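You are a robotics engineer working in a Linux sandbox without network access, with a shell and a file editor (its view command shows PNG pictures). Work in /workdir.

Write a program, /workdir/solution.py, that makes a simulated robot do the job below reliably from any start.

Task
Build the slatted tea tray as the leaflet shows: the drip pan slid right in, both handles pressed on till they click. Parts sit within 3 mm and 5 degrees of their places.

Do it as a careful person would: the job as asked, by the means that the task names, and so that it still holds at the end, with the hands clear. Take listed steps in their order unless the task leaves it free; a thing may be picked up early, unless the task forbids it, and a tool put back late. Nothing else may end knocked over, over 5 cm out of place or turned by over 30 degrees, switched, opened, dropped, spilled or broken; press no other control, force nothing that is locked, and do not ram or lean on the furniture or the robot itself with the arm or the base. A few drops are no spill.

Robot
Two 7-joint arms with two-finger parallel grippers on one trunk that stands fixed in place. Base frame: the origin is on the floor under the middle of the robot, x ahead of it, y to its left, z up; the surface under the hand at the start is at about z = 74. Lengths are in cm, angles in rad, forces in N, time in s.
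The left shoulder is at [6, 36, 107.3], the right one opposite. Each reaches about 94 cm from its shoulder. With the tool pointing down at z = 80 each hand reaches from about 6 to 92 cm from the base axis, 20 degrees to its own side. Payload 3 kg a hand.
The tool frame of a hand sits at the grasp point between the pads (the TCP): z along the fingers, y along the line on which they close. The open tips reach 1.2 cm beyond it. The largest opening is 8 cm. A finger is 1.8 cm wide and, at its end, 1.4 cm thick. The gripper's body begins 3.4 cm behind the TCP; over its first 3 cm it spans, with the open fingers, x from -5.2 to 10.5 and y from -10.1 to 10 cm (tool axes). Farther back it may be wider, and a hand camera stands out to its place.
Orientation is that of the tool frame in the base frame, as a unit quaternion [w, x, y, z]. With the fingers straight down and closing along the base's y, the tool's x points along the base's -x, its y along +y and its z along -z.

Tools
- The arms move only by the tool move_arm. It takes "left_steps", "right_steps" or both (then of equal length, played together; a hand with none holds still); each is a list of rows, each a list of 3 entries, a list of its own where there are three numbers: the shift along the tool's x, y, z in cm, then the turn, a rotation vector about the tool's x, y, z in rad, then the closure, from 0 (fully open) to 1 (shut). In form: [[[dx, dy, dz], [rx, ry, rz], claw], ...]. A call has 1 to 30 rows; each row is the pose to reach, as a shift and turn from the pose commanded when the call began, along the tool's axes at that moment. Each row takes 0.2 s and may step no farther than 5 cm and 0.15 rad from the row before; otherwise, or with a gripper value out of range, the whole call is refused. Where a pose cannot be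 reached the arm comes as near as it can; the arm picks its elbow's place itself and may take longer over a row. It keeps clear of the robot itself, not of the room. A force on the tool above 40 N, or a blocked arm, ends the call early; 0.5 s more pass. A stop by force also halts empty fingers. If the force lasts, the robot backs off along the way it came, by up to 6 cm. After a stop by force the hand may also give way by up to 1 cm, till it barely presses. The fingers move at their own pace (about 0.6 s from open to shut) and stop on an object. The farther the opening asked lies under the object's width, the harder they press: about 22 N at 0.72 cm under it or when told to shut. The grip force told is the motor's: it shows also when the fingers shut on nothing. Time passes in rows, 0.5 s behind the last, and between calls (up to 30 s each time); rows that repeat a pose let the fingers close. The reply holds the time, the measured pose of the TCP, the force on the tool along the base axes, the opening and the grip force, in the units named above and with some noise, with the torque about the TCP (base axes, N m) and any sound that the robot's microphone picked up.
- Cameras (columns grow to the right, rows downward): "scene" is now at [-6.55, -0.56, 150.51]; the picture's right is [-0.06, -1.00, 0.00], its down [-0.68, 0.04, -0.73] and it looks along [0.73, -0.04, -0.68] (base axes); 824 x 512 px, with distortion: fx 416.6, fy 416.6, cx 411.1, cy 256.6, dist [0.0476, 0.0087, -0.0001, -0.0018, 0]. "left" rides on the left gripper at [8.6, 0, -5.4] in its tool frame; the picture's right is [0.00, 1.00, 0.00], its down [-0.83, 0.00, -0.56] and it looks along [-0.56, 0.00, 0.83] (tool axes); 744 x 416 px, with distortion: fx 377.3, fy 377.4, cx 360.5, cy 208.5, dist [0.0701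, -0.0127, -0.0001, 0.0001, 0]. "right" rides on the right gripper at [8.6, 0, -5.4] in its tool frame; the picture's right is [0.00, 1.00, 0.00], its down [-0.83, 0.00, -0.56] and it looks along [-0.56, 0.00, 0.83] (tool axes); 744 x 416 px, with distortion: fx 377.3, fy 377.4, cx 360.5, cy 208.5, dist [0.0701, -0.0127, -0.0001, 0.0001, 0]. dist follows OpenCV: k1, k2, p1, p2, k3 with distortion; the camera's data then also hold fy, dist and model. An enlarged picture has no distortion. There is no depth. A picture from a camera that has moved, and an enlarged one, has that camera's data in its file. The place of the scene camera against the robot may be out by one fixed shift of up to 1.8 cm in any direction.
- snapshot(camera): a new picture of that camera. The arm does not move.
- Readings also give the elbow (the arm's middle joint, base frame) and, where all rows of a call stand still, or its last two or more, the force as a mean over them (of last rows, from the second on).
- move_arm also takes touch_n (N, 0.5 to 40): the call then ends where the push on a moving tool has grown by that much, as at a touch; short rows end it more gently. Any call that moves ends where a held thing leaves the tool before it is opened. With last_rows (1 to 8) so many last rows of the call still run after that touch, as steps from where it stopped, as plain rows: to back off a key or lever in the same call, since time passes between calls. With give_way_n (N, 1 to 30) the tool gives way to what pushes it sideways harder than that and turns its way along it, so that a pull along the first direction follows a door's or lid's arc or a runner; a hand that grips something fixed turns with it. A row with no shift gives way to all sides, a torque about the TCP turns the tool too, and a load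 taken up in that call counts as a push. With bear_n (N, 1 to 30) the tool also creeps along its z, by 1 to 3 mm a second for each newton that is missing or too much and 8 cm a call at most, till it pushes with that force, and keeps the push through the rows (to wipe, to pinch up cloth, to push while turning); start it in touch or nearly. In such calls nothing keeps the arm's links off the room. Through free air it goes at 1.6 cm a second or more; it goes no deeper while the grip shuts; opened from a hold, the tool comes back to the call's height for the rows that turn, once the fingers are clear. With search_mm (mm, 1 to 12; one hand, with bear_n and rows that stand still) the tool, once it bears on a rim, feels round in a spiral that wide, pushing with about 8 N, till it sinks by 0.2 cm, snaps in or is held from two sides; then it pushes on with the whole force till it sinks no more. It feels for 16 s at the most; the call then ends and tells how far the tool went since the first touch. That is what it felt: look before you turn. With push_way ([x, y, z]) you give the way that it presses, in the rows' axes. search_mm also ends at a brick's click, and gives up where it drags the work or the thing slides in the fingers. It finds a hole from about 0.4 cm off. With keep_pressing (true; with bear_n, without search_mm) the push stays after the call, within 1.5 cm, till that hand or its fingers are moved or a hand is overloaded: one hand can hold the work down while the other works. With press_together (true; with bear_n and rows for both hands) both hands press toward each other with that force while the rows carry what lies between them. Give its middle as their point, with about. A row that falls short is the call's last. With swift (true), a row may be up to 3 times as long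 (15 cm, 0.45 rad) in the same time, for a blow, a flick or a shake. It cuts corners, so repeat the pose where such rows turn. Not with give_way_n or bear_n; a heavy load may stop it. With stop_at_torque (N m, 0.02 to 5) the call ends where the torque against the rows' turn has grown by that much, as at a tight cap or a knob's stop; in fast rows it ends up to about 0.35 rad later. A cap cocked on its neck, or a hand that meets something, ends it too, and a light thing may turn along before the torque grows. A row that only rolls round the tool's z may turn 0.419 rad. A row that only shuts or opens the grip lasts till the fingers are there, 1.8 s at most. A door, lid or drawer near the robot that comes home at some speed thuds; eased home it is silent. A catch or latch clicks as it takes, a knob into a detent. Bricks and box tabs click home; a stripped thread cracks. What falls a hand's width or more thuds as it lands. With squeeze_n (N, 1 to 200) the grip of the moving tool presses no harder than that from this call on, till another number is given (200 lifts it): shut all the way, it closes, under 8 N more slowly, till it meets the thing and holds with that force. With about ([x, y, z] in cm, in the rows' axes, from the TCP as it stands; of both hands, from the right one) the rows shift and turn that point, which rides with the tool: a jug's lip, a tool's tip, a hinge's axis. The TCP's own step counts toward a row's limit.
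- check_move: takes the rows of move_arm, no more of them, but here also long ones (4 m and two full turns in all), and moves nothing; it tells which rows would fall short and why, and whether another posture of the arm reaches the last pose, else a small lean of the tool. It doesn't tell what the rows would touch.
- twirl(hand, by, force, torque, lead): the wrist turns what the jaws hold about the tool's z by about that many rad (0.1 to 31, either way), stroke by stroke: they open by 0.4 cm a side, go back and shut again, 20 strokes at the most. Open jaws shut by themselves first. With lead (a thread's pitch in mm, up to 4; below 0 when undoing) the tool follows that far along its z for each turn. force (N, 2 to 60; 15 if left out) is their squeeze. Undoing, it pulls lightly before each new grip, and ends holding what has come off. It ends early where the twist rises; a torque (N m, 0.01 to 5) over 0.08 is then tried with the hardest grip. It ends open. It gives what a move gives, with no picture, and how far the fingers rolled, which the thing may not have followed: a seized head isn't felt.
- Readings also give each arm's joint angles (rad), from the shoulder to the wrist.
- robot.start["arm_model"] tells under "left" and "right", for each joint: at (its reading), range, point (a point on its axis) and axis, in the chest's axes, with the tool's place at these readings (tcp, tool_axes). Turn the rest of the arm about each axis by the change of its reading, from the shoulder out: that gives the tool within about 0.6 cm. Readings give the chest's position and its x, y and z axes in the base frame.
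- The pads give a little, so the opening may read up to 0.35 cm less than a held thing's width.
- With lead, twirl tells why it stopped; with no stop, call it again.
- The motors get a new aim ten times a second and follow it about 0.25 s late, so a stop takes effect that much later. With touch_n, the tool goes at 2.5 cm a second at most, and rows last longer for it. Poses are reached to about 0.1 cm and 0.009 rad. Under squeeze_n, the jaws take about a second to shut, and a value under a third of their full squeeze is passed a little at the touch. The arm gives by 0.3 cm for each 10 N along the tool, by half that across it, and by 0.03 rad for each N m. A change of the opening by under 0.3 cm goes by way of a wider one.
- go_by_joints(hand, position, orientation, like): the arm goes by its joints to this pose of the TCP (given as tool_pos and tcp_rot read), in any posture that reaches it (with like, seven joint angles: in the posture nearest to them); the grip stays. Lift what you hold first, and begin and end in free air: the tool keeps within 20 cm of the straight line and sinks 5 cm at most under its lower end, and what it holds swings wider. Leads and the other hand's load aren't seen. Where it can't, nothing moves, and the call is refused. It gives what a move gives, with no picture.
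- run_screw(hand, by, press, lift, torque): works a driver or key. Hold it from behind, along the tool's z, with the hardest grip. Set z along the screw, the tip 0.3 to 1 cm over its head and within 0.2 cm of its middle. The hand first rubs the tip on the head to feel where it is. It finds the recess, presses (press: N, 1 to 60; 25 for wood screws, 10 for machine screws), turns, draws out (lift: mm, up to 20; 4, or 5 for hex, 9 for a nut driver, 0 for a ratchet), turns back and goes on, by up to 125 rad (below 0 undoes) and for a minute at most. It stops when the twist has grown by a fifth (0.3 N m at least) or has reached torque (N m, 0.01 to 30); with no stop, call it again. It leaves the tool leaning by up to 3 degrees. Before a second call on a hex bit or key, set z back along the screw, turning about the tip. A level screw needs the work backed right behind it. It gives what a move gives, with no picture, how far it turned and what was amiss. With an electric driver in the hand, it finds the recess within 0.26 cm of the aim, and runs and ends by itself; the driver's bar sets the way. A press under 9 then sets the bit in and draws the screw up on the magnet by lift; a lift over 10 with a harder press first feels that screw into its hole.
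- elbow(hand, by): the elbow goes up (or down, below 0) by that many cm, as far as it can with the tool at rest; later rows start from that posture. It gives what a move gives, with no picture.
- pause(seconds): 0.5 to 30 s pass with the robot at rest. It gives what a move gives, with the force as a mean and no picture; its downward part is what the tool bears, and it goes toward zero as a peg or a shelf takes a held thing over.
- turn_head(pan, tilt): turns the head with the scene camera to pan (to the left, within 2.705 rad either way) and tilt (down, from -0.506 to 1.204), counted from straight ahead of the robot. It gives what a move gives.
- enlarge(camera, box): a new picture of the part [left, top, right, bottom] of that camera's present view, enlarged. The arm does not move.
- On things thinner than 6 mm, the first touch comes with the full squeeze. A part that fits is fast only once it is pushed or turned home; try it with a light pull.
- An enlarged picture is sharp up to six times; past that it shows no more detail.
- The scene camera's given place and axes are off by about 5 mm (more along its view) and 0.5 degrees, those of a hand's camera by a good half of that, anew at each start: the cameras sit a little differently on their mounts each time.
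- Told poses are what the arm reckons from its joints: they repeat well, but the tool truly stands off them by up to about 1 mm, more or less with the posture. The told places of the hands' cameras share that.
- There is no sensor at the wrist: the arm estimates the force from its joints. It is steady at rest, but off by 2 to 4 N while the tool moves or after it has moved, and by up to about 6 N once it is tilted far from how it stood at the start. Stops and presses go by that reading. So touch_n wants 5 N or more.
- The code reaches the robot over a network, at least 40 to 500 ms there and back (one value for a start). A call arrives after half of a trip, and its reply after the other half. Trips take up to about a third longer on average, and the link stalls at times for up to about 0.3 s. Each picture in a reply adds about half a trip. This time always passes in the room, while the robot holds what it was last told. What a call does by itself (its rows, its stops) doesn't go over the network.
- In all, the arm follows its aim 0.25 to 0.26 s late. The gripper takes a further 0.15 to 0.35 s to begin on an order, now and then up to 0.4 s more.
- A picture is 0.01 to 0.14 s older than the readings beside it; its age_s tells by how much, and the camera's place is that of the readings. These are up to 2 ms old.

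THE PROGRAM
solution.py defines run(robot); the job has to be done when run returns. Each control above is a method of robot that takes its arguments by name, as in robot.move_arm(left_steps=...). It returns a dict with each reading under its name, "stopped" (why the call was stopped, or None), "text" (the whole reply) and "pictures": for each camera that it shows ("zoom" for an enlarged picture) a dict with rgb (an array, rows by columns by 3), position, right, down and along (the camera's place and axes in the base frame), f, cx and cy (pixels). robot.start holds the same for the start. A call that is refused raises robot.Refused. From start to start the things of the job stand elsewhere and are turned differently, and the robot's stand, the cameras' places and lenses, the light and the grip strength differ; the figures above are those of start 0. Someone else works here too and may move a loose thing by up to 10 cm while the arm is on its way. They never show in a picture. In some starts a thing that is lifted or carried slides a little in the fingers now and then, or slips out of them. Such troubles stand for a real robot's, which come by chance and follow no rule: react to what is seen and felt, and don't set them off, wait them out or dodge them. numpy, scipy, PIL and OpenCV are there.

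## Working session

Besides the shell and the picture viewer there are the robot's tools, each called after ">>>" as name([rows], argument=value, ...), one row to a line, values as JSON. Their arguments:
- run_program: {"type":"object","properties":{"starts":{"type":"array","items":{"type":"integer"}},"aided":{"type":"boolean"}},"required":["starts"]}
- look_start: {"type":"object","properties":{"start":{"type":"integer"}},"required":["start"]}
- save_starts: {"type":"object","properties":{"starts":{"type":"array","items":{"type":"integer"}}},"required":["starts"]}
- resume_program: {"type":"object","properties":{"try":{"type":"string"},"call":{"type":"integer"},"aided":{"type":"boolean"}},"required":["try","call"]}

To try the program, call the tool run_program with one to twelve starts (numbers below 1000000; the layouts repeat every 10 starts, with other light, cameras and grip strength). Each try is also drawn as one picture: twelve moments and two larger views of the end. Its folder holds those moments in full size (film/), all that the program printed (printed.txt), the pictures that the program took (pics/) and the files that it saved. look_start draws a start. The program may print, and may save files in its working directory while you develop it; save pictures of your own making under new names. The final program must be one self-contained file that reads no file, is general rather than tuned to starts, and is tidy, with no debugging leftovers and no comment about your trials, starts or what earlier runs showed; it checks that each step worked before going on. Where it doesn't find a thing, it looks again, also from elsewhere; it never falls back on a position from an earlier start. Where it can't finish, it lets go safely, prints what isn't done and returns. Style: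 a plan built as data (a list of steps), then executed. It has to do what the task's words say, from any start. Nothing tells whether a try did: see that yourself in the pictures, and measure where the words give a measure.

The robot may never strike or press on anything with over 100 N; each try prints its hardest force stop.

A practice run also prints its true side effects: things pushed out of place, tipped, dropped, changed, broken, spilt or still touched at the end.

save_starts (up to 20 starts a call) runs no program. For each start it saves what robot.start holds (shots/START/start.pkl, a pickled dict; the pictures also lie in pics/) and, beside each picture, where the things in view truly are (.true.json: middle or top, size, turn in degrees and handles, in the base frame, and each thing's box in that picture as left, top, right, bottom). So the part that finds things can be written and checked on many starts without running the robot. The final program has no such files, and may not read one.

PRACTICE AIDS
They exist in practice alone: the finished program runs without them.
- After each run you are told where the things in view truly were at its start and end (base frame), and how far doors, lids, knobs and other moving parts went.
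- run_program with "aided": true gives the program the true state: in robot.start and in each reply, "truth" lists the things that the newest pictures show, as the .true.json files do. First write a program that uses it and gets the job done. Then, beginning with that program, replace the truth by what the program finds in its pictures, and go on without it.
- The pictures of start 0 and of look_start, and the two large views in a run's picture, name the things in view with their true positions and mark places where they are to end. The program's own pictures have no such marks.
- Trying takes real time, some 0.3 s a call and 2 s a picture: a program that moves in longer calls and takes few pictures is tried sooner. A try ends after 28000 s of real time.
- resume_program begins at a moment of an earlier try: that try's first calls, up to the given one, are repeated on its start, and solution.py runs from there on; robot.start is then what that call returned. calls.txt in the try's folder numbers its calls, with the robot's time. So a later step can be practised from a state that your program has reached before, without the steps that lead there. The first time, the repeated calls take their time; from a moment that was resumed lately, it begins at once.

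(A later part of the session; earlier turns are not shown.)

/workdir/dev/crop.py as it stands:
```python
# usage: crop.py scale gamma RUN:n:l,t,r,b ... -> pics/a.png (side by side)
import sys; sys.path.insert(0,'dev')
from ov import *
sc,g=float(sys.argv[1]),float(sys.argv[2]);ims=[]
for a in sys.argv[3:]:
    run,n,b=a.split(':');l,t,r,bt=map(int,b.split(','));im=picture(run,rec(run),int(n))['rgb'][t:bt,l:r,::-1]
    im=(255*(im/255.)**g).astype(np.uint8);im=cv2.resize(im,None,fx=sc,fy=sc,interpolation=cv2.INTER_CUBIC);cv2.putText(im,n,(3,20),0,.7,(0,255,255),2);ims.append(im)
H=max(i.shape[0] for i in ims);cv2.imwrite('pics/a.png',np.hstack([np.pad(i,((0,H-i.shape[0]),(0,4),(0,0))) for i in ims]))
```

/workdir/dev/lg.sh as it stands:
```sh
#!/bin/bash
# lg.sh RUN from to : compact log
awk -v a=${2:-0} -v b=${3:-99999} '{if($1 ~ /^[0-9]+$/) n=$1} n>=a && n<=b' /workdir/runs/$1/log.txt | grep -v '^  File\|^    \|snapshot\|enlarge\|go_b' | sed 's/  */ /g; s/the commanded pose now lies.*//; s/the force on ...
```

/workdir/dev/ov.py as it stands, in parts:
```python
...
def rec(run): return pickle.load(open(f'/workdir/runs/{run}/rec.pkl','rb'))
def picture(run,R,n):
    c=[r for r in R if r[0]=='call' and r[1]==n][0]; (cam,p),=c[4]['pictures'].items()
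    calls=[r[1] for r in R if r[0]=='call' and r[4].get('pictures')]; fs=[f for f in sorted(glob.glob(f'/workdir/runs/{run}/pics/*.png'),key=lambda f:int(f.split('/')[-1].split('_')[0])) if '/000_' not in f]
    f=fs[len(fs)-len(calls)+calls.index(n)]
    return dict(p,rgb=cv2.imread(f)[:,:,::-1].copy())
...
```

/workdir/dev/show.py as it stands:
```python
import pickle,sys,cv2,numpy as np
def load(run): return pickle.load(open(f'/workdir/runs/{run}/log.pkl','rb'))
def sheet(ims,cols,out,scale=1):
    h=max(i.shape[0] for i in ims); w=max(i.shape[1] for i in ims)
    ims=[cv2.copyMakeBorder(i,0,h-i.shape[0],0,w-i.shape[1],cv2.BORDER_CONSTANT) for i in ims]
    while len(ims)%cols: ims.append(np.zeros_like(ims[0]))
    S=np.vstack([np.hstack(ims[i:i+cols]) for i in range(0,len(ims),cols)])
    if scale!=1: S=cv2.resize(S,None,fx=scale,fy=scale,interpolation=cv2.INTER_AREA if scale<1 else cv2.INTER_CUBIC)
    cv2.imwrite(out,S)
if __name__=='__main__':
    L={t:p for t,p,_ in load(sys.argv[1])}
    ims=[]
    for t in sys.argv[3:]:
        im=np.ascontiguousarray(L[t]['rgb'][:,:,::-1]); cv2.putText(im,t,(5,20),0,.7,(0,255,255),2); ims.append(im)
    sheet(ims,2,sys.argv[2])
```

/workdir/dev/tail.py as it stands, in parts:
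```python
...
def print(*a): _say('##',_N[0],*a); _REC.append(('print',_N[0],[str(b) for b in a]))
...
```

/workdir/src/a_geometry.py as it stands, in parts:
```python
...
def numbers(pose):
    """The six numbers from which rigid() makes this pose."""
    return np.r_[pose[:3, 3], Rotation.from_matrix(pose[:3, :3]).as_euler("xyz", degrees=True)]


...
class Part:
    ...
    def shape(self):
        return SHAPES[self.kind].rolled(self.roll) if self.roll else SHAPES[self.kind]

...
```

>>> run_program(starts=[50,55,61,62,68])

```text
start 50: the program ran to its end; ended at 639 s after 274 calls; force stops 6, the hardest at 54 N; side effects: none; picture: runs/020_start50/film.png
truly, at the start (base frame, cm): tea tray frame middle [81.6, -9.5, 77.1], turned -89.0 degrees; drip pan middle [80.8, -42.9, 75.3], turned 93.0 degrees; notched bearer middle [61.2, -31.4, 74.9], turned -93.0 degrees; notched bearer middle [77.8, -28.1, 74.9], turned 168.0 degrees; dark slat middle [82.3, 5.6, 74.8], turned -85.0 degrees; pale slat middle [67.1, 8.2, 74.8], turned 90.0 degrees; dark slat middle [82.8, 14.5, 74.8], turned 97.0 degrees; pale slat middle [69.9, 21.9, 74.8], turned 172.0 degrees; dark slat middle [82.7, 19.4, 74.8], turned 79.0 degrees; pale slat middle [61.2, 24.6, 74.8], turned 37.0 degrees; tray handle middle [58.1, -1.9, 75.5], turned 17.0 degrees; tray handle middle [66.4, -7.7, 75.5], turned -48.0 degrees; needle case middle [58.0, 45.5, 72.9], turned -85.0 degrees; wax tin middle [66.0, 46.5, 73.0], turned -90.0 degrees; reel middle [75.0, 47.0, 73.2], turned -90.0 degrees; kit box inner wall middle [66.0, 56.9, 72.1], turned to -0.0 degrees (shut 90.0, open 0.0)
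truly, at the end (base frame, cm): tea tray frame middle [75.6, -47.5, 77.1], turned -90.0 degrees; drip pan middle [73.3, -47.5, 75.8], turned -90.0 degrees; notched bearer middle [71.4, -47.4, 77.5], turned 90.0 degrees; notched bearer middle [79.8, -47.5, 77.5], turned -90.0 degrees; dark slat middle [76.2, -2.5, 74.8], turned -90.0 degrees; pale slat middle [67.1, 8.2, 74.8], turned 90.0 degrees; dark slat middle [75.5, -46.1, 78.5], turned 89.0 degrees; pale slat middle [69.9, 21.9, 74.8], turned 172.0 degrees; dark slat middle [75.6, -40.5, 78.5], turned 90.0 degrees; pale slat middle [61.2, 24.6, 74.8], turned 37.0 degrees; tray handle middle [62.4, 3.5, 75.5], turned 90.0 degrees; tray handle middle [79.2, -56.4, 79.6], turned 65.0 degrees
truly, parts that move: kit box inner wall turns from 90 (shut) to 0 (open) degrees: -0 at the start, -0 to -0 on the way, -0 at the end
227 dark slat in notch 5: the dark slat cannot be turned the way that it has to go in
232 dark slat in notch 5: the right hand did not get there (stopped in row 11 (right hand): the force on the tool passed its limit at 48 N (the readings are from after the stop); the commanded pose is now the measured one)
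240 dark slat in notch 5: the right hand did not get there (stopped in row 11 (right hand): the force on the tool passed its limit at 50 N (the readings are from after the stop); the commanded pose is now the measured one)
248 dark slat in notch 5: the right hand did not get there (stopped in row 10 (right hand): the force on the tool passed its limit at 49 N (the readings are from after the stop); the commanded pose is now the measured one)
256 dark slat in notch 5: the right hand did not get there (stopped in row 11 (right hand): the force on the tool passed its limit at 48 N (the readings are from after the stop); the commanded pose is now the measured one)
264 dark slat in notch 5: the right hand did not get there (stopped in row 10 (right hand): the force on the tool passed its limit at 40 N (the readings are from after the stop); the commanded pose is now the measured one)
272 dark slat in notch 5: the right hand did not get there (stopped in row 11 (right hand): the force on the tool passed its limit at 54 N (the readings are from after the stop); the commanded pose is now the measured one)
274 Not done: dark slat in notch 5, pale slat in notch 2, pale slat in notch 4, pale slat in notch 6, left handle, right handle

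start 55: the program ran to its end; ended at 650 s after 382 calls; force stops 0; side effects: none; picture: runs/020_start55/film.png
truly, at the start (base frame, cm): tea tray frame middle [80.3, -16.2, 77.1], turned -177.0 degrees; drip pan middle [85.5, -44.2, 75.3], turned -162.0 degrees; notched bearer middle [59.9, -31.3, 74.9], turned -85.0 degrees; notched bearer middle [77.2, -30.2, 74.9], turned 3.0 degrees; dark slat middle [84.6, -1.4, 74.8], turned -62.0 degrees; pale slat middle [70.6, 4.9, 74.8], turned 3.0 degrees; dark slat middle [80.8, 13.6, 74.8], turned -115.0 degrees; pale slat middle [63.9, 10.3, 74.8], turned -159.0 degrees; dark slat middle [93.1, 22.1, 74.8], turned -111.0 degrees; pale slat middle [75.6, 25.9, 74.8], turned -99.0 degrees; tray handle middle [61.5, 1.1, 75.5], turned -88.0 degrees; tray handle middle [60.5, -11.9, 75.5], turned 30.0 degrees; needle case middle [58.0, 45.5, 72.9], turned -85.0 degrees; wax tin middle [66.0, 46.5, 73.0], turned -90.0 degrees; reel middle [75.0, 47.0, 73.2], turned -90.0 degrees
truly, at the end (base frame, cm): tea tray frame middle [75.6, -26.9, 77.1], turned -70.0 degrees; drip pan middle [73.4, -27.7, 75.8], turned -70.0 degrees; notched bearer middle [79.5, -25.4, 77.5], turned -70.0 degrees; notched bearer middle [71.7, -28.3, 77.5], turned 110.0 degrees; dark slat middle [75.1, -25.6, 78.5], turned -70.0 degrees; pale slat middle [74.0, -23.0, 78.5], turned -69.0 degrees; dark slat middle [73.1, -20.3, 78.5], turned -70.0 degrees; pale slat middle [76.0, -28.3, 78.5], turned 110.0 degrees; dark slat middle [77.0, -30.9, 78.5], turned 110.0 degrees; pale slat middle [78.0, -33.4, 78.5], turned -70.0 degrees; tray handle middle [79.0, -36.1, 80.8], turned -69.0 degrees; tray handle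 middle [72.2, -17.6, 80.8], turned 110.0 degrees
truly, parts that move: kit box inner wall turns from 90 (shut) to 0 (open) degrees: -0 at the start, -0 to -0 on the way, -0 at the end
382 The tray is built.

start 61: the program ran to its end; ended at 658 s after 388 calls; force stops 0; side effects: none; picture: runs/020_start61/film.png
truly, at the start (base frame, cm): tea tray frame middle [80.4, -7.0, 77.1], turned -102.0 degrees; drip pan middle [81.4, -36.2, 75.3], turned -100.0 degrees; notched bearer middle [58.9, -23.8, 74.9], turned 88.0 degrees; notched bearer middle [64.2, -35.6, 74.9], turned 100.0 degrees; dark slat middle [84.1, 7.9, 74.8], turned -96.0 degrees; pale slat middle [64.8, 8.9, 74.8], turned -87.0 degrees; dark slat middle [83.3, 12.7, 74.8], turned -101.0 degrees; pale slat middle [69.0, 20.1, 74.8], turned -93.0 degrees; dark slat middle [92.9, 20.5, 74.8], turned -106.0 degrees; pale slat middle [77.0, 26.2, 74.8], turned 66.0 degrees; tray handle middle [61.3, 2.3, 75.5], turned -70.0 degrees; tray handle middle [63.0, -7.6, 75.5], turned -23.0 degrees; needle case middle [58.0, 45.5, 72.9], turned -85.0 degrees; wax tin middle [66.0, 46.5, 73.0], turned -90.0 degrees
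truly, at the end (base frame, cm): tea tray frame middle [75.7, -25.0, 77.1], turned 101.0 degrees; drip pan middle [78.0, -24.6, 75.8], turned 101.0 degrees; notched bearer middle [79.8, -24.2, 77.5], turned 101.0 degrees; notched bearer middle [71.5, -25.9, 77.5], turned 101.0 degrees; dark slat middle [75.9, -26.4, 78.5], turned -79.0 degrees; pale slat middle [76.5, -29.2, 78.5], turned -79.0 degrees; dark slat middle [77.0, -31.9, 78.5], turned -79.0 degrees; pale slat middle [75.3, -23.7, 78.5], turned -79.0 degrees; dark slat middle [74.8, -21.0, 78.5], turned -79.0 degrees; pale slat middle [74.3, -18.2, 78.5], turned -79.0 degrees; tray handle middle [73.8, -15.3, 80.8], turned -79.0 degrees; tray handle middle [77.6, -34.7, 80.8], turned -79.0 degrees
truly, parts that move: kit box inner wall turns from 90 (shut) to 0 (open) degrees: -0 at the start, -0 to -0 on the way, -0 at the end
211 dark slat in notch 5: the dark slat has slid in the fingers
388 The tray is built.

start 62: the program ran to its end; ended at 774 s after 387 calls; force stops 0; side effects: none; picture: runs/020_start62/film.png
truly, at the start (base frame, cm): tea tray frame middle [80.8, -9.0, 77.1], turned -111.0 degrees; drip pan middle [81.6, -37.2, 75.3], turned -171.0 degrees; notched bearer middle [60.8, -18.8, 74.9], turned -92.0 degrees; notched bearer middle [64.5, -37.5, 74.9], turned 93.0 degrees; dark slat middle [85.1, 10.1, 74.8], turned -86.0 degrees; pale slat middle [67.0, 8.1, 74.8], turned 78.0 degrees; dark slat middle [83.5, 14.2, 74.8], turned -90.0 degrees; pale slat middle [64.1, 16.2, 74.8], turned -99.0 degrees; dark slat middle [92.4, 23.1, 74.8], turned 158.0 degrees; pale slat middle [65.8, 29.7, 74.8], turned -165.0 degrees; tray handle middle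 [63.0, -0.3, 75.5], turned 90.0 degrees; tray handle middle [63.4, -4.5, 75.5], turned -78.0 degrees; needle case middle [58.0, 45.5, 72.9], turned -85.0 degrees; wax tin middle [66.0, 46.5, 73.0], turned -90.0 degrees
truly, at the end (base frame, cm): tea tray frame middle [76.2, -25.2, 77.1], turned 100.0 degrees; drip pan middle [78.4, -24.9, 75.8], turned 100.0 degrees; notched bearer middle [72.0, -25.9, 77.5], turned -80.0 degrees; notched bearer middle [80.2, -24.4, 77.5], turned 100.0 degrees; dark slat middle [76.4, -26.5, 78.5], turned -80.0 degrees; pale slat middle [76.9, -29.3, 78.5], turned 100.0 degrees; dark slat middle [77.4, -32.1, 78.5], turned -80.0 degrees; pale slat middle [75.8, -23.8, 78.5], turned -80.0 degrees; dark slat middle [75.3, -21.0, 78.5], turned 100.0 degrees; pale slat middle [74.9, -18.3, 78.5], turned 100.0 degrees; tray handle middle [74.5, -15.5, 80.8], turned 99.0 degrees; tray handle middle [77.8, -34.9, 80.8], turned -80.0 degrees
truly, parts that move: kit box inner wall turns from 90 (shut) to 0 (open) degrees: -0 at the start, -0 to -0 on the way, -0 at the end
198 drawing the dark slat nearer with the left hand
265 pale slat in notch 4: the part slipped out of the fingers
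387 The tray is built.

start 68: the program ran to its end; ended at 609 s after 361 calls; force stops 0; side effects: none; picture: runs/020_start68/film.png
truly, at the start (base frame, cm): tea tray frame middle [80.2, -14.5, 77.1], turned -92.0 degrees; drip pan middle [80.2, -37.3, 75.3], turned 7.0 degrees; notched bearer middle [58.1, -26.9, 74.9], turned -85.0 degrees; notched bearer middle [62.9, -29.2, 74.9], turned -90.0 degrees; dark slat middle [82.4, -0.3, 74.8], turned -87.0 degrees; pale slat middle [66.2, 7.0, 74.8], turned 85.0 degrees; dark slat middle [86.8, 8.0, 74.8], turned -112.0 degrees; pale slat middle [61.3, 17.2, 74.8], turned -134.0 degrees; dark slat middle [77.3, 18.2, 74.8], turned 43.0 degrees; pale slat middle [69.8, 19.8, 74.8], turned 2.0 degrees; tray handle middle [64.2, -3.0, 75.5], turned 124.0 degrees; tray handle middle [66.1, -15.1, 75.5], turned 60.0 degrees; needle case middle [58.0, 40.5, 72.9], turned -85.0 degrees; wax tin middle [66.0, 41.5, 73.0], turned -90.0 degrees; reel middle [75.0, 42.0, 73.2], turned -90.0 degrees; kit box inner wall middle [66.0, 51.9, 72.1], turned to -0.0 degrees (shut 90.0, open 0.0)
truly, at the end (base frame, cm): tea tray frame middle [75.1, -23.6, 77.1], turned 90.0 degrees; drip pan middle [77.6, -23.5, 75.8], turned 90.0 degrees; notched bearer middle [79.3, -23.7, 77.5], turned -90.0 degrees; notched bearer middle [71.0, -23.6, 77.5], turned -90.0 degrees; dark slat middle [75.1, -25.0, 78.5], turned -90.0 degrees; pale slat middle [75.1, -27.9, 78.5], turned 90.0 degrees; dark slat middle [75.1, -19.4, 78.5], turned -90.0 degrees; pale slat middle [75.1, -22.2, 78.5], turned 90.0 degrees; dark slat middle [75.1, -30.6, 78.5], turned 90.0 degrees; pale slat middle [75.1, -16.6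, 78.5], turned -90.0 degrees; tray handle middle [75.1, -13.8, 80.8], turned 90.0 degrees; tray handle middle [75.2, -33.5, 80.8], turned 90.0 degrees
truly, parts that move: kit box inner wall turns from 90 (shut) to 0 (open) degrees: -0 at the start, -0 to -0 on the way, -0 at the end
361 The tray is built.
```

```bash
cd /workdir && grep -n "survey\|## " runs/020_start50/log.txt | grep -v "peck\|now\|held" | cut -c1-200 | head -42; dev/lg.sh 020_start50 222 241 190
```

```text
56:   survey real 101 cpu 15 frame [ 81.65  -9.47 -88.73] pale s[61,24,127] pale s[67,8,-1] bearer[78,-28,168] dark s[83,14,7] dark s[82,6,5] pale s[70,22,82] bearer[61,-31,87] pan[87,-43,93] dark s[8
57:## 36 moving the pan with the right hand
73:   survey real 167 cpu 20 frame [ 81.65  -9.47 -88.74] pale s[61,24,127] dark s[83,14,7] pale s[67,8,0] bearer[61,-31,87] dark s[82,6,5] pan[81,-37,165] dark s[83,19,169] pale s[81,-29,168] handle[
74:## 49 moving the handle with the right hand
89:   survey real 206 cpu 26 frame [ 81.65  -9.48 -88.75] pale s[67,8,-1] pale s[61,24,127] bearer[61,-31,87] dark s[83,14,7] dark s[82,6,5] dark s[83,19,169] pan[81,-37,165] pale s[70,22,82] bearer[7
90:## 61 moving the handle with the right hand
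106:   survey real 251 cpu 32 frame [ 81.65  -9.48 -88.75] pale s[61,24,127] pale s[67,8,-1] bearer[61,-31,87] dark s[82,6,5] pale s[70,22,82] dark s[83,14,7] dark s[83,19,169] pan[81,-37,165] bearer[
138:## 98 moving: drip pan [-0.03 -0.03 -0.02 -0.    0.49  0.05] 0.96
139:## 98 moving the frame with the right hand
153:   survey real 401 cpu 39 frame [ 76.23 -47.76 -90.35] pale s[67,8,0] pale s[61,24,127] dark s[83,14,7] dark s[82,6,5] bearer[61,-31,87] pale s[70,22,82] dark s[83,19,169] bearer[78,-29,171] handl
159:## 112 moving: drip pan [-0.09 -0.08 -0.01  0.   -0.13 -0.14] 0.96
183:## 128 moving: back bearer [-0.   -0.02 -0.03 -0.    0.24  0.14] 0.82
208:## 145 moving: front bearer [-0.01  0.03 -0.04 -0.   -0.08  0.13] 0.85
209:## 145 moving the dark slat with the left hand
228:   survey real 548 cpu 52 frame [ 75.88 -47.68 -90.33] pale s[61,24,127] pale s[67,8,0] dark s[74,-3,0] pale s[70,22,82] dark s[83,14,7] dark s[82,6,5] handle[62,3,1]
256:## 180 moving: dark slat in notch 1 [ 0.02  0.03  0.05  0.   -0.33 -0.25] 0.94
257:## 180 moving the dark slat with the left hand
274:   survey real 615 cpu 59 frame [ 75.84 -47.68 -90.14] pale s[67,8,0] pale s[61,24,127] pale s[70,22,82] dark s[76,-3,0] dark s[82,6,5] handle[62,3,1]
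302:## 213 moving: dark slat in notch 3 [ 0.05  0.06  0.03 -0.   -0.47 -0.45] 0.95
303:## 213 moving the dark slat with the left hand
320:   survey real 688 cpu 65 frame [ 75.84 -47.67 -90.14] pale s[61,24,127] pale s[67,8,0] dark s[76,-3,0] pale s[70,22,82] handle[62,3,1]
321:## 227 dark slat in notch 5: the dark slat cannot be turned the way that it has to go in
323:   survey real 694 cpu 68 frame [ 75.83 -47.66 -90.13] pale s[61,24,127] pale s[67,8,-1] dark s[76,-3,0] pale s[70,22,82] handle[62,3,1]
333:   survey real 714 cpu 72 frame [ 75.85 -47.68 -90.14] pale s[61,24,127] pale s[67,8,0] dark s[76,-3,0] pale s[70,22,82] handle[62,3,1]
343:   survey real 736 cpu 76 frame [ 75.83 -47.66 -90.11] pale s[67,8,0] pale s[61,24,127] dark s[76,-3,0] pale s[70,22,82] handle[62,3,1]
353:   survey real 759 cpu 80 frame [ 75.85 -47.67 -90.14] pale s[67,8,0] pale s[61,24,127] dark s[76,-3,0] pale s[70,22,82] handle[62,3,1]
363:   survey real 786 cpu 84 frame [ 75.84 -47.67 -90.14] pale s[61,24,127] pale s[67,8,0] dark s[76,-3,0] pale s[70,22,82] handle[62,3,1]
373:   survey real 811 cpu 88 frame [ 75.83 -47.67 -90.12] pale s[67,8,0] dark s[76,-3,0] pale s[61,24,127] pale s[70,22,82] handle[62,3,1]
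381:## 274 Not done: dark slat in notch 5, pale slat in notch 2, pale slat in notch 4, pale slat in notch 6, left handle, right handle
222 l move 8 [75.81 -2.49 76.93 -0.23 -9.98 0.02] w 1.2 F [-0.8, 2.4, -0.7] t 505.5 
223 l move 4 {'touch_n': 10.0} [75.81 -2.45 76.02 -0.23 -9.98 0.02] w 1.2 F [-0.5, 1.4, 0.0] t 507.1 
224 l move 1 [75.81 -2.45 76.03 -0.23 -9.98 0.02] w 2.6 F [-1.0, 1.5, 0.1] t 508.3 
225 l move 11 [65.02 24.86 95.96 0. -0.11 0. ] w 2.6 F [0.1, 0.6, 0.4] t 512.1 
 survey real 688 cpu 65 frame [ 75.84 -47.67 -90.14] pale s[61,24,127] pale s[67,8,0] dark s[76,-3,0] pale s[70,22,82] handle[62,3,1]
## 227 dark slat in notch 5: the dark slat cannot be turned the way that it has to go in
 survey real 694 cpu 68 frame [ 75.83 -47.66 -90.13] pale s[61,24,127] pale s[67,8,-1] dark s[76,-3,0] pale s[70,22,82] handle[62,3,1]
230 r move 13 [ 81.73 -53.33 94.37 -0.08 -0.08 -91.94] w 8.0 F [0.0, -0.3, 0.9] t 528.2 
232 r move 11 [ 79.15 -55.84 94.04 -1.63 -3.36 -33.34] w 8.0 F [-1.8, 1.6, 0.4] t 531.6 stopped in row 11 (right hand): the force on the tool passed its limit at 48 N (the readings are from 
## 232 dark slat in notch 5: the right hand did not get there (stopped in row 11 (right hand): the force on the tool passed its limit at 48 N (the readings are from after the stop); the comm
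233 r move 1 [ 79.26 -55.83 94.2 -1.07 -2.09 -31.67] w 8.0 F [-2.2, 2.1, 0.4] t 532.6 stops so far: 1, the hardest at 48 N
234 r move 5 [ 79.13 -55.86 98.06 -1.18 -2.12 -31.66] w 8.0 F [-1.7, 1.9, 1.0] t 535.2 stops so far: 1, the hardest at 48 N
 survey real 714 cpu 72 frame [ 75.85 -47.68 -90.14] pale s[61,24,127] pale s[67,8,0] dark s[76,-3,0] pale s[70,22,82] handle[62,3,1]
238 r move 13 [ 81.73 -53.33 94.37 0.16 0. -91.94] w 8.0 F [-0.6, 0.7, -1.0] t 548.9 stops so far: 1, the hardest at 48 N
240 r move 11 [ 79.15 -55.93 94.21 -1.19 -2.49 -32.27] w 8.0 F [-1.2, 0.5, 0.4] t 552.4 stopped in row 11 (right hand): the force on the tool passed its limit at 50 N (the readings are from 
## 240 dark slat in notch 5: the right hand did not get there (stopped in row 11 (right hand): the force on the tool passed its limit at 50 N (the readings are from after the stop); the comm
241 r move 1 [ 79.19 -55.85 94.22 -0.98 -2.42 -31.56] w 8.0 F [-1.8, 2.1, 1.5] t 553.4 stops so far: 2, the hardest at 50 N
```

View /workdir/runs/020_start50/film.png

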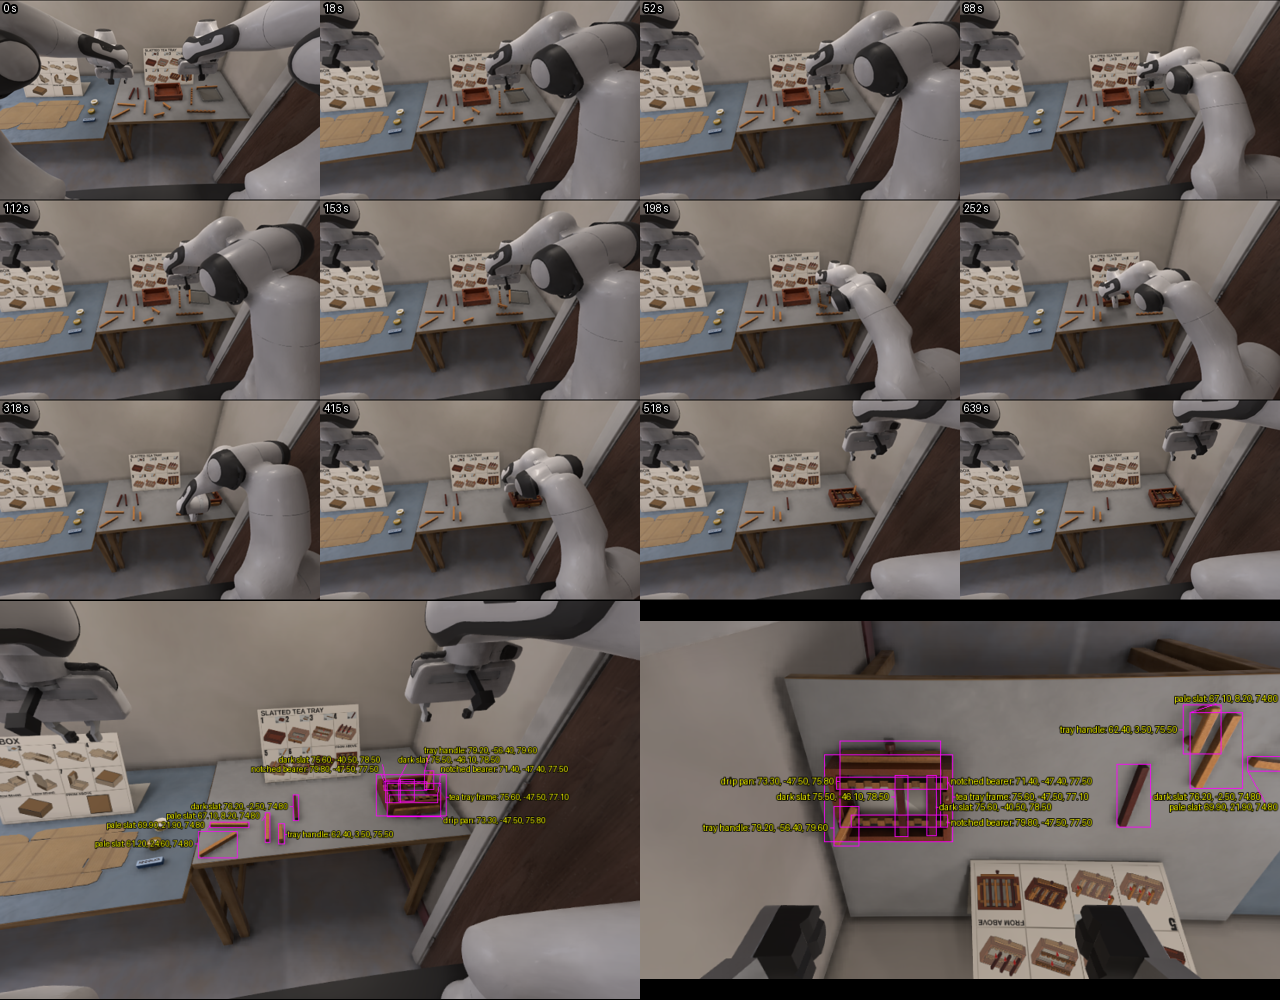

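```bash
cd /workdir && grep "survey" runs/020_start50/log.txt | head -5 | sed 's/[a-z]* s\[[^]]*\]//g' | cut -c1-220; dev/lg.sh 020_start50 49 72 130 | grep -v sides;  dev/lg.sh 020_start50 98 109 130; python3 dev/ov.py 020_start50 61r,73r,98r,109r 0.5 2
```

```text
   survey real 101 cpu 15 frame [ 81.65  -9.47 -88.73]   bearer[78,-28,168]    bearer[61,-31,87] pan[87,-43,93]  handle[66,-8,42] handle[58,-2,107]
   survey real 167 cpu 20 frame [ 81.65  -9.47 -88.74]    bearer[61,-31,87]  pan[81,-37,165]   handle[66,-8,42] handle[58,-2,107]
   survey real 206 cpu 26 frame [ 81.65  -9.48 -88.75]   bearer[61,-31,87]    pan[81,-37,165]  bearer[78,-29,171] handle[58,-2,107] handle[69,-28,57]
   survey real 251 cpu 32 frame [ 81.65  -9.48 -88.75]   bearer[61,-31,87]     pan[81,-37,165] bearer[78,-29,171] handle[62,3,1] handle[69,-28,57]
   survey real 401 cpu 39 frame [ 76.23 -47.76 -90.35]     bearer[61,-31,87]   bearer[78,-29,171] handle[62,3,1] handle[69,-28,57]
 survey real 167 cpu 20 frame [ 81.65 -9.47 -88.74] pale s[61,24,127] dark s[83,14,7] pale s[67,8,0] bearer[61,-31,87] dark s[82,6
## 49 moving the handle with the right hand
51 r move 7 [66.35 -7.69 84.51 0.11 -0.04 42.31] w 2.58 F [-0.8, -1.4, 0.6] t 127.8 
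 fit 52 handle [ 66.34 -7.75 74.1 0. 0. -137.12] [0.84 0.86 0.67] 205
53 r move 2 [66.37 -7.73 79.63 0.11 -0.04 42.82] w 2.58 F [-0.7, -0.8, 2.3] t 130.0 
54 r move 5 {'touch_n': 10.0} [66.34 -7.77 77.04 0.11 -0.04 42.71] w 2.58 F [-1.3, -0.6, 0.2] t 131.9 
55 r move 1 [66.33 -7.76 77.04 0.11 -0.04 42.82] w 1.32 F [-1.2, -0.6, -0.3] t 133.2 
56 r move 13 [ 68.54 -28.08 78.02 -0.26 0.01 59.75] w 1.32 F [-1.1, 0.5, 1.3] t 136.8 
57 r move 4 {'touch_n': 10.0} [ 68.48 -27.99 77.21 -0.21 -0.14 60.26] w 1.32 F [-2.8, 0.1, 5.8] t 138.4 
58 r move 1 [ 68.53 -27.98 77.02 0.21 0.14 60.16] w 2.6 F [-2.3, -0.6, 1.5] t 139.8 
59 r move 12 [ 64.95 -25.01 95.95 0. -0.11 0. ] w 2.6 F [-1.2, -0.4, -0.9] t 143.0 
 survey real 206 cpu 26 frame [ 81.65 -9.48 -88.75] pale s[67,8,-1] pale s[61,24,127] bearer[61,-31,87] dark s[83,14,7] dark s[82,
## 61 moving the handle with the right hand
63 r move 16 [ 58.04 -1.92 84.52 0.18 0.14 107.41] w 2.6 F [-2.2, -0.1, 1.8] t 157.1 
 fit 64 handle [ 58.17 -1.97 74.1 0. 0. 106.82] [0.89 0.83 0.57] 204
65 r move 2 [ 58.2 -1.96 79.7 0. 0. 106.83] w 2.6 F [-1.9, -0.6, 0.8] t 159.4 
66 r move 5 {'touch_n': 10.0} [ 58.14 -2.05 77.01 0.16 -0.02 106.83] w 2.6 F [-2.1, -1.0, 0.5] t 161.3 
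67 r move 1 [ 58.14 -2.05 77.01 0.16 -0.02 106.83] w 1.32 F [-1.9, -0.7, 0.1] t 162.5 
68 r move 15 [ 62.49 3.49 77.97 -0.11 -0. 179.66] w 1.32 F [-1.3, 0.2, 0.1] t 166.3 
69 r move 4 {'touch_n': 10.0} [ 62.49 3.51 77.03 -0.11 0. -179.89] w 1.32 F [-0.4, -0.4, 0.7] t 167.9 
70 r move 1 [ 62.49 3.52 77.02 -0.11 0. -179.77] w 2.6 F [-0.7, -0.2, 0.8] t 169.8 
71 r move 26 [ 64.79 -22.68 95.28 0.1 -0.13 14.36] w 2.6 F [-1.3, 0.5, 0.6] t 175.8 
72 r move 2 [ 64.98 -24.96 96.01 0.23 -0.23 -0.12] w 2.6 F [-0.3, -0.3, 0.7] t 177.0 
 fit 98 frame [ 81.73 -9.44 74.1 0. 0. -88.68] [0.8 0.96 0.96] 315
 fit 98 pan [ 73.1 -9.6 74.58 0. 0.49 -88.63] [0.96 0.71 0.39] 188
## 98 moving: drip pan [-0.03 -0.03 -0.02 -0. 0.49 0.05] 0.96
## 98 moving the frame with the right hand
99 r move 4 [73.67 -7.37 84.67 0.17 0.32 91.22] w 4.16 F [-1.1, 0.5, 0.7] t 242.3 
 fit 100 frame [ 81.64 -9.49 74.1 0. 0. -89.19] [0.8 0.65 0.9 ] 490
 sides {'frame': 1.45}
101 r move 2 [73.67 -7.42 79.8 0.08 0.24 91.21] w 4.16 F [-1.5, -0.7, 1.0] t 244.1 
102 r move 5 {'touch_n': 10.0} [73.67 -7.42 77.2 0. 0. 90.89] w 4.16 F [-0.3, -0.3, 0.1] t 246.1 
103 r move 1 [73.64 -7.41 77.17 0.41 0.08 91.13] w 2.36 F [0.0, -0.3, 0.2] t 251.8 
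104 r move 23 [ 67.97 -45.3 78.06 0.65 -0. 90.16] w 2.36 F [-0.5, -1.0, -4.0] t 257.3 
105 r move 4 {'touch_n': 10.0} [ 67.95 -45.3 77.18 0.08 0.08 89.68] w 2.36 F [-1.1, -0.3, -0.8] t 258.9 
106 r move 1 [ 67.97 -45.29 77.22 -0.41 0.08 89.59] w 4.16 F [-1.1, -1.3, 0.8] t 260.3 
107 r move 15 [ 64.82 -25. 96.12 0. -0.34 -0.34] w 4.16 F [0.0, -1.6, 1.0] t 264.1 
 survey real 401 cpu 39 frame [ 76.23 -47.76 -90.35] pale s[67,8,0] pale s[61,24,127] dark s[83,14,7] dark s[82,6,5] bearer[61,-31Traceback (most recent call last):
  File "/workdir/dev/ov.py", line 20, in <module>
    v,p,fits=view(run,R,int(t.rstrip('rc')));im=p['rgb'][:,:,::-1].copy()
             ~~~~^^^^^^^^^^^^^^^^^^^^^^^^^^^
  File "/workdir/dev/ov.py", line 13, in view
    fits=[r for r in R if r[0]=='fit' and r[1]==n]; p=picture(run,R,n)
                                                      ~~~~~~~^^^^^^^^^
  File "/workdir/dev/ov.py", line 8, in picture
    c=[r for r in R if r[0]=='call' and r[1]==n][0]; (cam,p),=c[4]['pictures'].items()
                                                     ^^^^^^^^
ValueError: not enough values to unpack (expected 1, got 0)
```

View /workdir/pics/a.png

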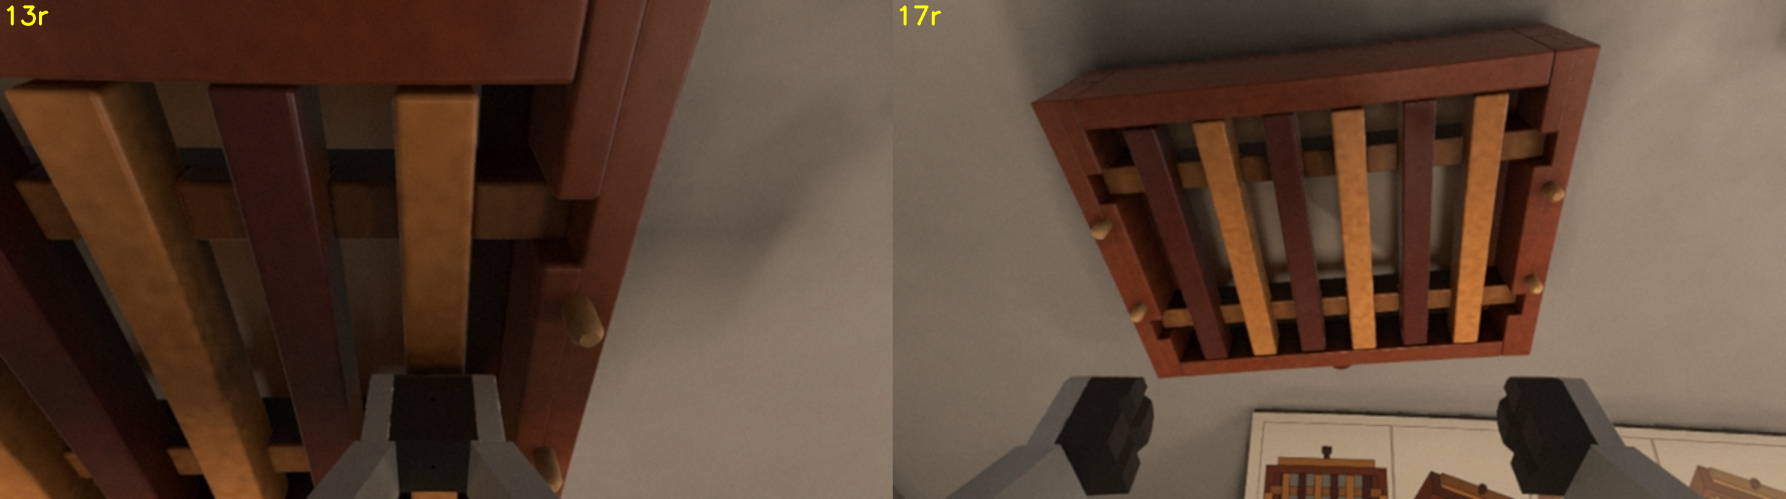

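```bash
cd /workdir && grep -n "enlarge" runs/020_start50/log.txt | head -5; python3 - <<'E'
import sys; sys.path.insert(0,'dev')
from ov import *
run='020_start50';R=rec(run)
ns=[r[1] for r in R if r[0]=='call' and r[2]=='enlarge']; print(ns)
n=ns[3]
F=[(np.mean(f[8][:3]),f[2],numbers(f[3])[[0,1,5]],np.array(f[8][:3])) for f in R if f[0]=='fit' and f[1]==n]
for f in sorted(F,key=lambda f:-f[0])[:22]: print(round(f[0],2),*f[1:])
im=picture(run,R,n)['rgb'][:,:,::-1]; print(im.shape); cv2.imwrite('pics/a.png',im)
E
```

```text
9:9 enlarge scene
53:35 enlarge scene
55:36 enlarge scene
72:49 enlarge scene
88:61 enlarge scene
[9, 35, 36, 49, 61, 74, 109, 161, 194, 227, 228, 236, 244, 252, 260, 268]
0.95 handle [66.31 -7.65 42.3 ] [0.94 0.98 0.94]
0.95 handle [ 58.05  -1.88 107.35] [0.97 0.97 0.89]
0.91 pale slat [ 61.    24.45 126.75] [0.98 0.96 0.81]
0.91 frame [ 81.65  -9.47 -88.74] [0.9  0.96 0.87]
0.9 dark slat [82.61 14.44  6.51] [1.   0.95 0.76]
0.9 pale slat [66.97  8.12 -0.5 ] [0.99 0.95 0.76]
0.9 bearer [ 61.29 -31.48  86.78] [0.94 0.92 0.85]
0.9 dark slat [82.23  5.53  4.84] [1.   0.96 0.73]
0.89 pan [ 80.54 -37.21 164.62] [0.78 0.98 0.91]
0.88 dark slat [ 82.53  19.24 169.15] [1.   0.87 0.78]
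0.87 pale slat [ 81.12 -28.87 167.72] [0.96 0.95 0.72]
0.87 bearer [ 77.89 -28.18 167.88] [0.91 0.96 0.75]
0.87 pale slat [69.65 21.74 81.74] [0.94 0.95 0.7 ]
0.86 pale slat [ 75.03 -27.56 167.95] [0.93 0.93 0.71]
0.83 pale slat [ 83.67 -38.21 164.71] [0.83 0.96 0.69]
0.82 pan [ 80.66 -37.21 -15.22] [0.54 0.97 0.94]
0.81 pan [ 77.81 -28.01 -12.09] [0.69 0.95 0.8 ]
0.8 pan [ 77.77 -28.04 167.88] [0.61 0.97 0.82]
0.78 pale slat [ 78.83 -36.88 164.54] [0.73 0.95 0.67]
0.64 pale slat [ 61.52 -28.47  86.72] [0.74 0.86 0.34]
0.62 pale slat [ 61.18 -34.54  86.93] [0.75 0.84 0.28]
0.58 bearer [ 80.56 -37.34 164.55] [0.66 0.87 0.19]
(511, 824, 3)
```

View /workdir/pics/a.png

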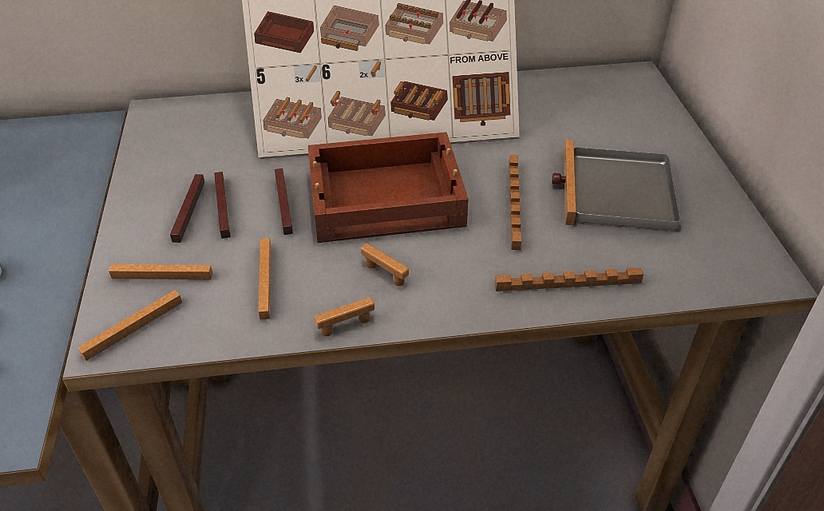

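```bash
cd /workdir && grep -h "peck" runs/020_start*/log.txt | awk '{$1="";$3="";$4="";print}' | cut -c1-75 | paste - - | column -t | cut -c1-170; for s in 55 61 62 68; do sed -n '/INSPECT/,$p' runs/020_start$s/log.txt | grep "moving: [a-z]" | sed 's/.*moving: //; s/ in notch//' | awk '{printf "%s | ", $NF} END {print ""}'; done; grep -h "moving: held" runs/020_start*/log.txt | sed 's/.*held//' | tr -d '[]' | awk '{if ($1>0.25||$1<-0.25||$3>0.2||$3<-0.2||$5>1||$5<-1||$7<0.75) print}'
```

```text
1.0 | 0.99 | 0.98 | 0.94 | 0.87 | 0.81 | 0.99 | 0.75 | 0.76 | 0.88 | 0.66 | 
0.96 | 0.96 | 0.99 | 0.9 | 0.97 | 0.87 | 0.99 | 0.94 | 0.94 | 0.9 | 0.82 | 
0.0 | 0.98 | 0.98 | 0.95 | 0.98 | 0.88 | 0.98 | 0.94 | 0.95 | 0.9 | 0.87 | 
0.9 | 0.99 | 1.0 | 0.98 | 1.0 | 0.91 | 0.94 | 0.8 | 0.87 | 0.89 | 0.7 | 
 -0.18  0.05 -0.47 -0.01 -0.17  0.25 0.8341572543784843 -0.009999999999996234
 -0.26  0.02 -0.02 -0.12  0.07 -0.2  0.8131905316957371 0.05805837659821034bash: column: command not found
```

```bash
cd /workdir && grep -h "peck" runs/020_start*/log.txt | sed 's/.*peck//' | tr -d '[]' | awk '{printf "%s:y%.2f z%.2f c%.2f | ", $1,$3,$4,$8} END {print ""}'; sed -n '/INSPECT/,$p' runs/020_start62/log.txt | head -8 | cut -c1-150;  sed -n '/INSPECT/,$p' runs/020_start55/log.txt | grep "moving: [a-z]" | cut -c1-150; grep -h "moving: .*handle \[" runs/0{18,20}_start*/log.txt | awk '{printf "%s ", $NF}'; dev/lg.sh 020_start61 203 212 150; dev/lg.sh 020_start62 260 266 150
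```

```text
0.0:y-0.00 z0.31 c0.52 | 0.0:y0.02 z0.30 c0.59 | 0.0:y-0.06 z0.34 c0.56 | 0.0:y-0.00 z0.33 c0.53 | 0.0:y0.01 z0.26 c0.50 | 0.0:y0.00 z0.32 c0.49 | 0.0:y-0.03 z0.30 c0.55 | 0.0:y0.01 z0.33 c0.53 | 0.0:y0.00 z0.31 c0.53 | 0.0:y-0.05 z0.28 c0.54 | 0.0:y0.00 z0.32 c0.53 | 0.0:y0.01 z0.31 c0.49 | 0.0:y0.01 z0.31 c0.53 | 0.0:y0.06 z0.49 c0.57 | 0.0:y-0.01 z0.30 c0.56 | 0.0:y-0.03 z0.25 c0.56 | 0.0:y0.00 z0.27 c0.52 | 0.0:y0.03 z0.29 c0.56 | 0.0:y-0.01 z0.27 c0.52 | 0.0:y0.00 z0.39 c0.48 | 0.0:y0.00 z0.28 c0.53 | 0.0:y-0.01 z0.33 c0.53 | 0.0:y0.05 z0.27 c0.53 | 0.0:y-0.03 z0.28 c0.44 | 0.0:y-0.05 z0.31 c0.56 | 0.0:y-0.03 z0.31 c0.61 | 
## 352 moving: INSPECT
353 r move 2  [ 71.98 -22.73  97.22   0.11  -0.     3.78] w 7.97 F [0.6, 1.7, 1.2] t 734.5 
354 r move 4  [ 82.95 -23.48  88.49  -0.23   0.12   1.49] w 7.97 F [0.6, -0.1, 0.6] t 736.2 
355 snapshot right
   fit 355 frame [ 76.2  -25.2   74.18   0.     0.    99.82] [0.92 0.95 1.  ] 240
   fit 355 pan [ 84.67 -23.73  74.68   0.     0.    99.82] [0. 0. 0.] 0
## 355 moving: drip pan [0. 0. 0. 0. 0. 0.] 0.0
356 r move 2  [ 82.92 -23.5   92.49  -0.23  -0.11   1.49] w 7.97 F [1.6, 0.8, -0.9] t 738.0 
## 350 moving: drip pan [-0.   -0.05 -0.11  0.    0.14 -0.03] 1.0
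## 353 moving: back bearer [-0.    0.01 -0.05 -0.    0.05  0.01] 0.99
## 356 moving: front bearer [-0.    0.04 -0.02 -0.    0.05  0.03] 0.98
## 359 moving: dark slat in notch 1 [ 0.01  0.03 -0.06  0.    0.33 -0.33] 0.94
## 362 moving: dark slat in notch 3 [ 0.02  0.09 -0.07  0.    0.08  0.12] 0.87
## 365 moving: dark slat in notch 5 [ 0.08 -0.04  0.   -0.   -0.39 -0.1 ] 0.81
## 368 moving: pale slat in notch 2 [-0.02  0.04 -0.07  0.    0.09  0.23] 0.99
## 371 moving: pale slat in notch 4 [-0.08 -0.05  0.03 -0.    0.26 -0.02] 0.75
## 374 moving: pale slat in notch 6 [ 0.01  0.02  0.    0.    0.11 -0.03] 0.76
## 377 moving: left handle [ 0.06 -0.02 -0.16  0.    0.23 -0.09] 0.88
## 380 moving: right handle [-0.06  0.02  0.05 -0.   -0.12  0.33] 0.66
0.87 0.9 0.88 0.9 0.9 0.9 0.68 0.84 0.77 0.86 0.82 0.9 0.79 0.87 0.95 0.92 0.88 0.66 0.88 0.85 0.9 0.82 0.8 0.92 0.9 0.87 0.76 0.9 0.89 0.7 203 r move 8 [ 75.83 -2.49 83.87 0. 0. -14.95] w 2.59 F [1.0, 1.5, -0.1] t 387.4 
 fit 204 dark slat [ 76.23 -2.55 74.07 0. 0. 165.05] [0.94 0.92 0.51] 245
 sides {'dark slat': 1.86, 90: 1.38}
205 r move 2 [ 76.22 -2.5 79.08 0. 0. -14.93] w 2.59 F [-0.6, 1.1, -0.1] t 389.3 
206 r move 5 {'touch_n': 10.0} [ 76.28 -2.59 76.39 -0.11 -0.01 -14.93] w 2.59 F [-0.5, 1.9, -0.5] t 390.9 
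207 r move 1 [ 76.28 -2.57 76.41 0. 0. -14.93] w 1.18 F [-0.3, 1.3, -0.2] t 392.1 
208 r move 13 [ 74.5 -21.07 86.48 -0.01 -0.11 10.67] w 1.18 F [-0.3, 1.4, -1.7] t 395.3 
210 r move 1 [ 73.72 -21.18 85.48 -0.01 -0.11 10.55] w 1.18 F [-0.2, 1.4, -1.8] t 396.4 
## 211 moving: held [-0.18 0.05 -0.47 -0.01 -0.17 0.25] 0.8341572543784843 -0.009999999999996234
## 211 dark slat in notch 5: the dark slat has slid in the fingers
212 r move 13 [ 74.42 -3.97 77.4 0.11 0.03 -29.8 ] w 1.18 F [-1.0, 0.0, -1.3] t 400.6 
260 r move 12 [64.49 16.36 84. -0.14 0.33 -9.52] w 2.62 F [0.7, -1.0, 1.2] t 561.6 
 fit 261 pale slat [64.13 16.19 74.18 0. 0. -9.49] [0.97 0.94 0.92] 302
 sides {'pale slat': 1.91, 90: 1.36}
262 r move 2 [64.23 16.2 79.07 -0.03 0.34 -9.64] w 2.62 F [0.4, -0.5, 1.4] t 564.2 
263 r move 5 {'touch_n': 10.0} [64.18 16.13 76.57 0.02 -0.23 -9.52] w 2.62 F [-0.1, 0.2, -0.1] t 566.1 
264 r move 1 [64.17 16.12 76.54 -0.1 -0.24 -9.52] w 1.18 F [0.2, 0.6, 1.0] t 567.5 
265 r move 24 [67.68 4.5 79.72 0.35 -0.33 -3.67] w 0.0 F [0.7, -1.4, 1.1] t 570.3 stopped in row 10 (right hand): the held thing left the tool; the co
## 265 pale slat in notch 4: the part slipped out of the fingers
266 r move 1 [67.55 4.72 79.58 0.35 -0.22 -3.67] w 0.8 F [0.0, 0.5, 0.2] t 571.7 
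```

```bash
cd /workdir && grep -h -B1 "moving: .* handle \[" runs/0{15,18,20}_start*/log.txt | grep "fit" | sed 's/.*\] \[//' | awk '{printf "%s/%s ", $1,$2}'; echo; python3 dev/crop.py 3 0.6 020_start61:209:290,0,440,330 020_start61:211:290,0,440,330; cp pics/a.png pics/b.png; python3 dev/ov.py 020_start55 380 0.8 1; python3 -c "
import cv2,numpy as np
a=cv2.imread('pics/a.png');b=cv2.imread('pics/b.png');b=cv2.resize(b,None,fx=a.shape[0]/b.shape[0],fy=a.shape[0]/b.shape[0]);cv2.imwrite('pics/a.png',np.hstack([b[:a.shape[0]],a[:b.shape[0]]]))"
```

```text
0.91/0.97 0.8/0.95 0.7/0.98 0.25/0. 0.25/0.02 0.25/0.01 0.26/0.02 0.25/0.02 0.25/0.01 0.91/0.98 0.88/0.95 0.87/0.97 0.9/0.98 0.88/0.96 0.9/0.97 0.9/0.96 0.9/0.97 0.68/0.97 0.84/0.97 0.77/0.98 0.86/0.97 0.82/0.95 0.9/0.97 0.79/0.98 0.87/0.98 0.95/0.97 0.92/0.97 0.88/0.94 0.66/0.96 0.88/0.97 0.85/0.94 0.9/0.98 0.82/0.93 0.8/0.97 0.92/0.97 0.9/0.98 0.87/0.97 0.76/0.96 0.9/0.96 0.89/0.98 0.7/0.92 
```

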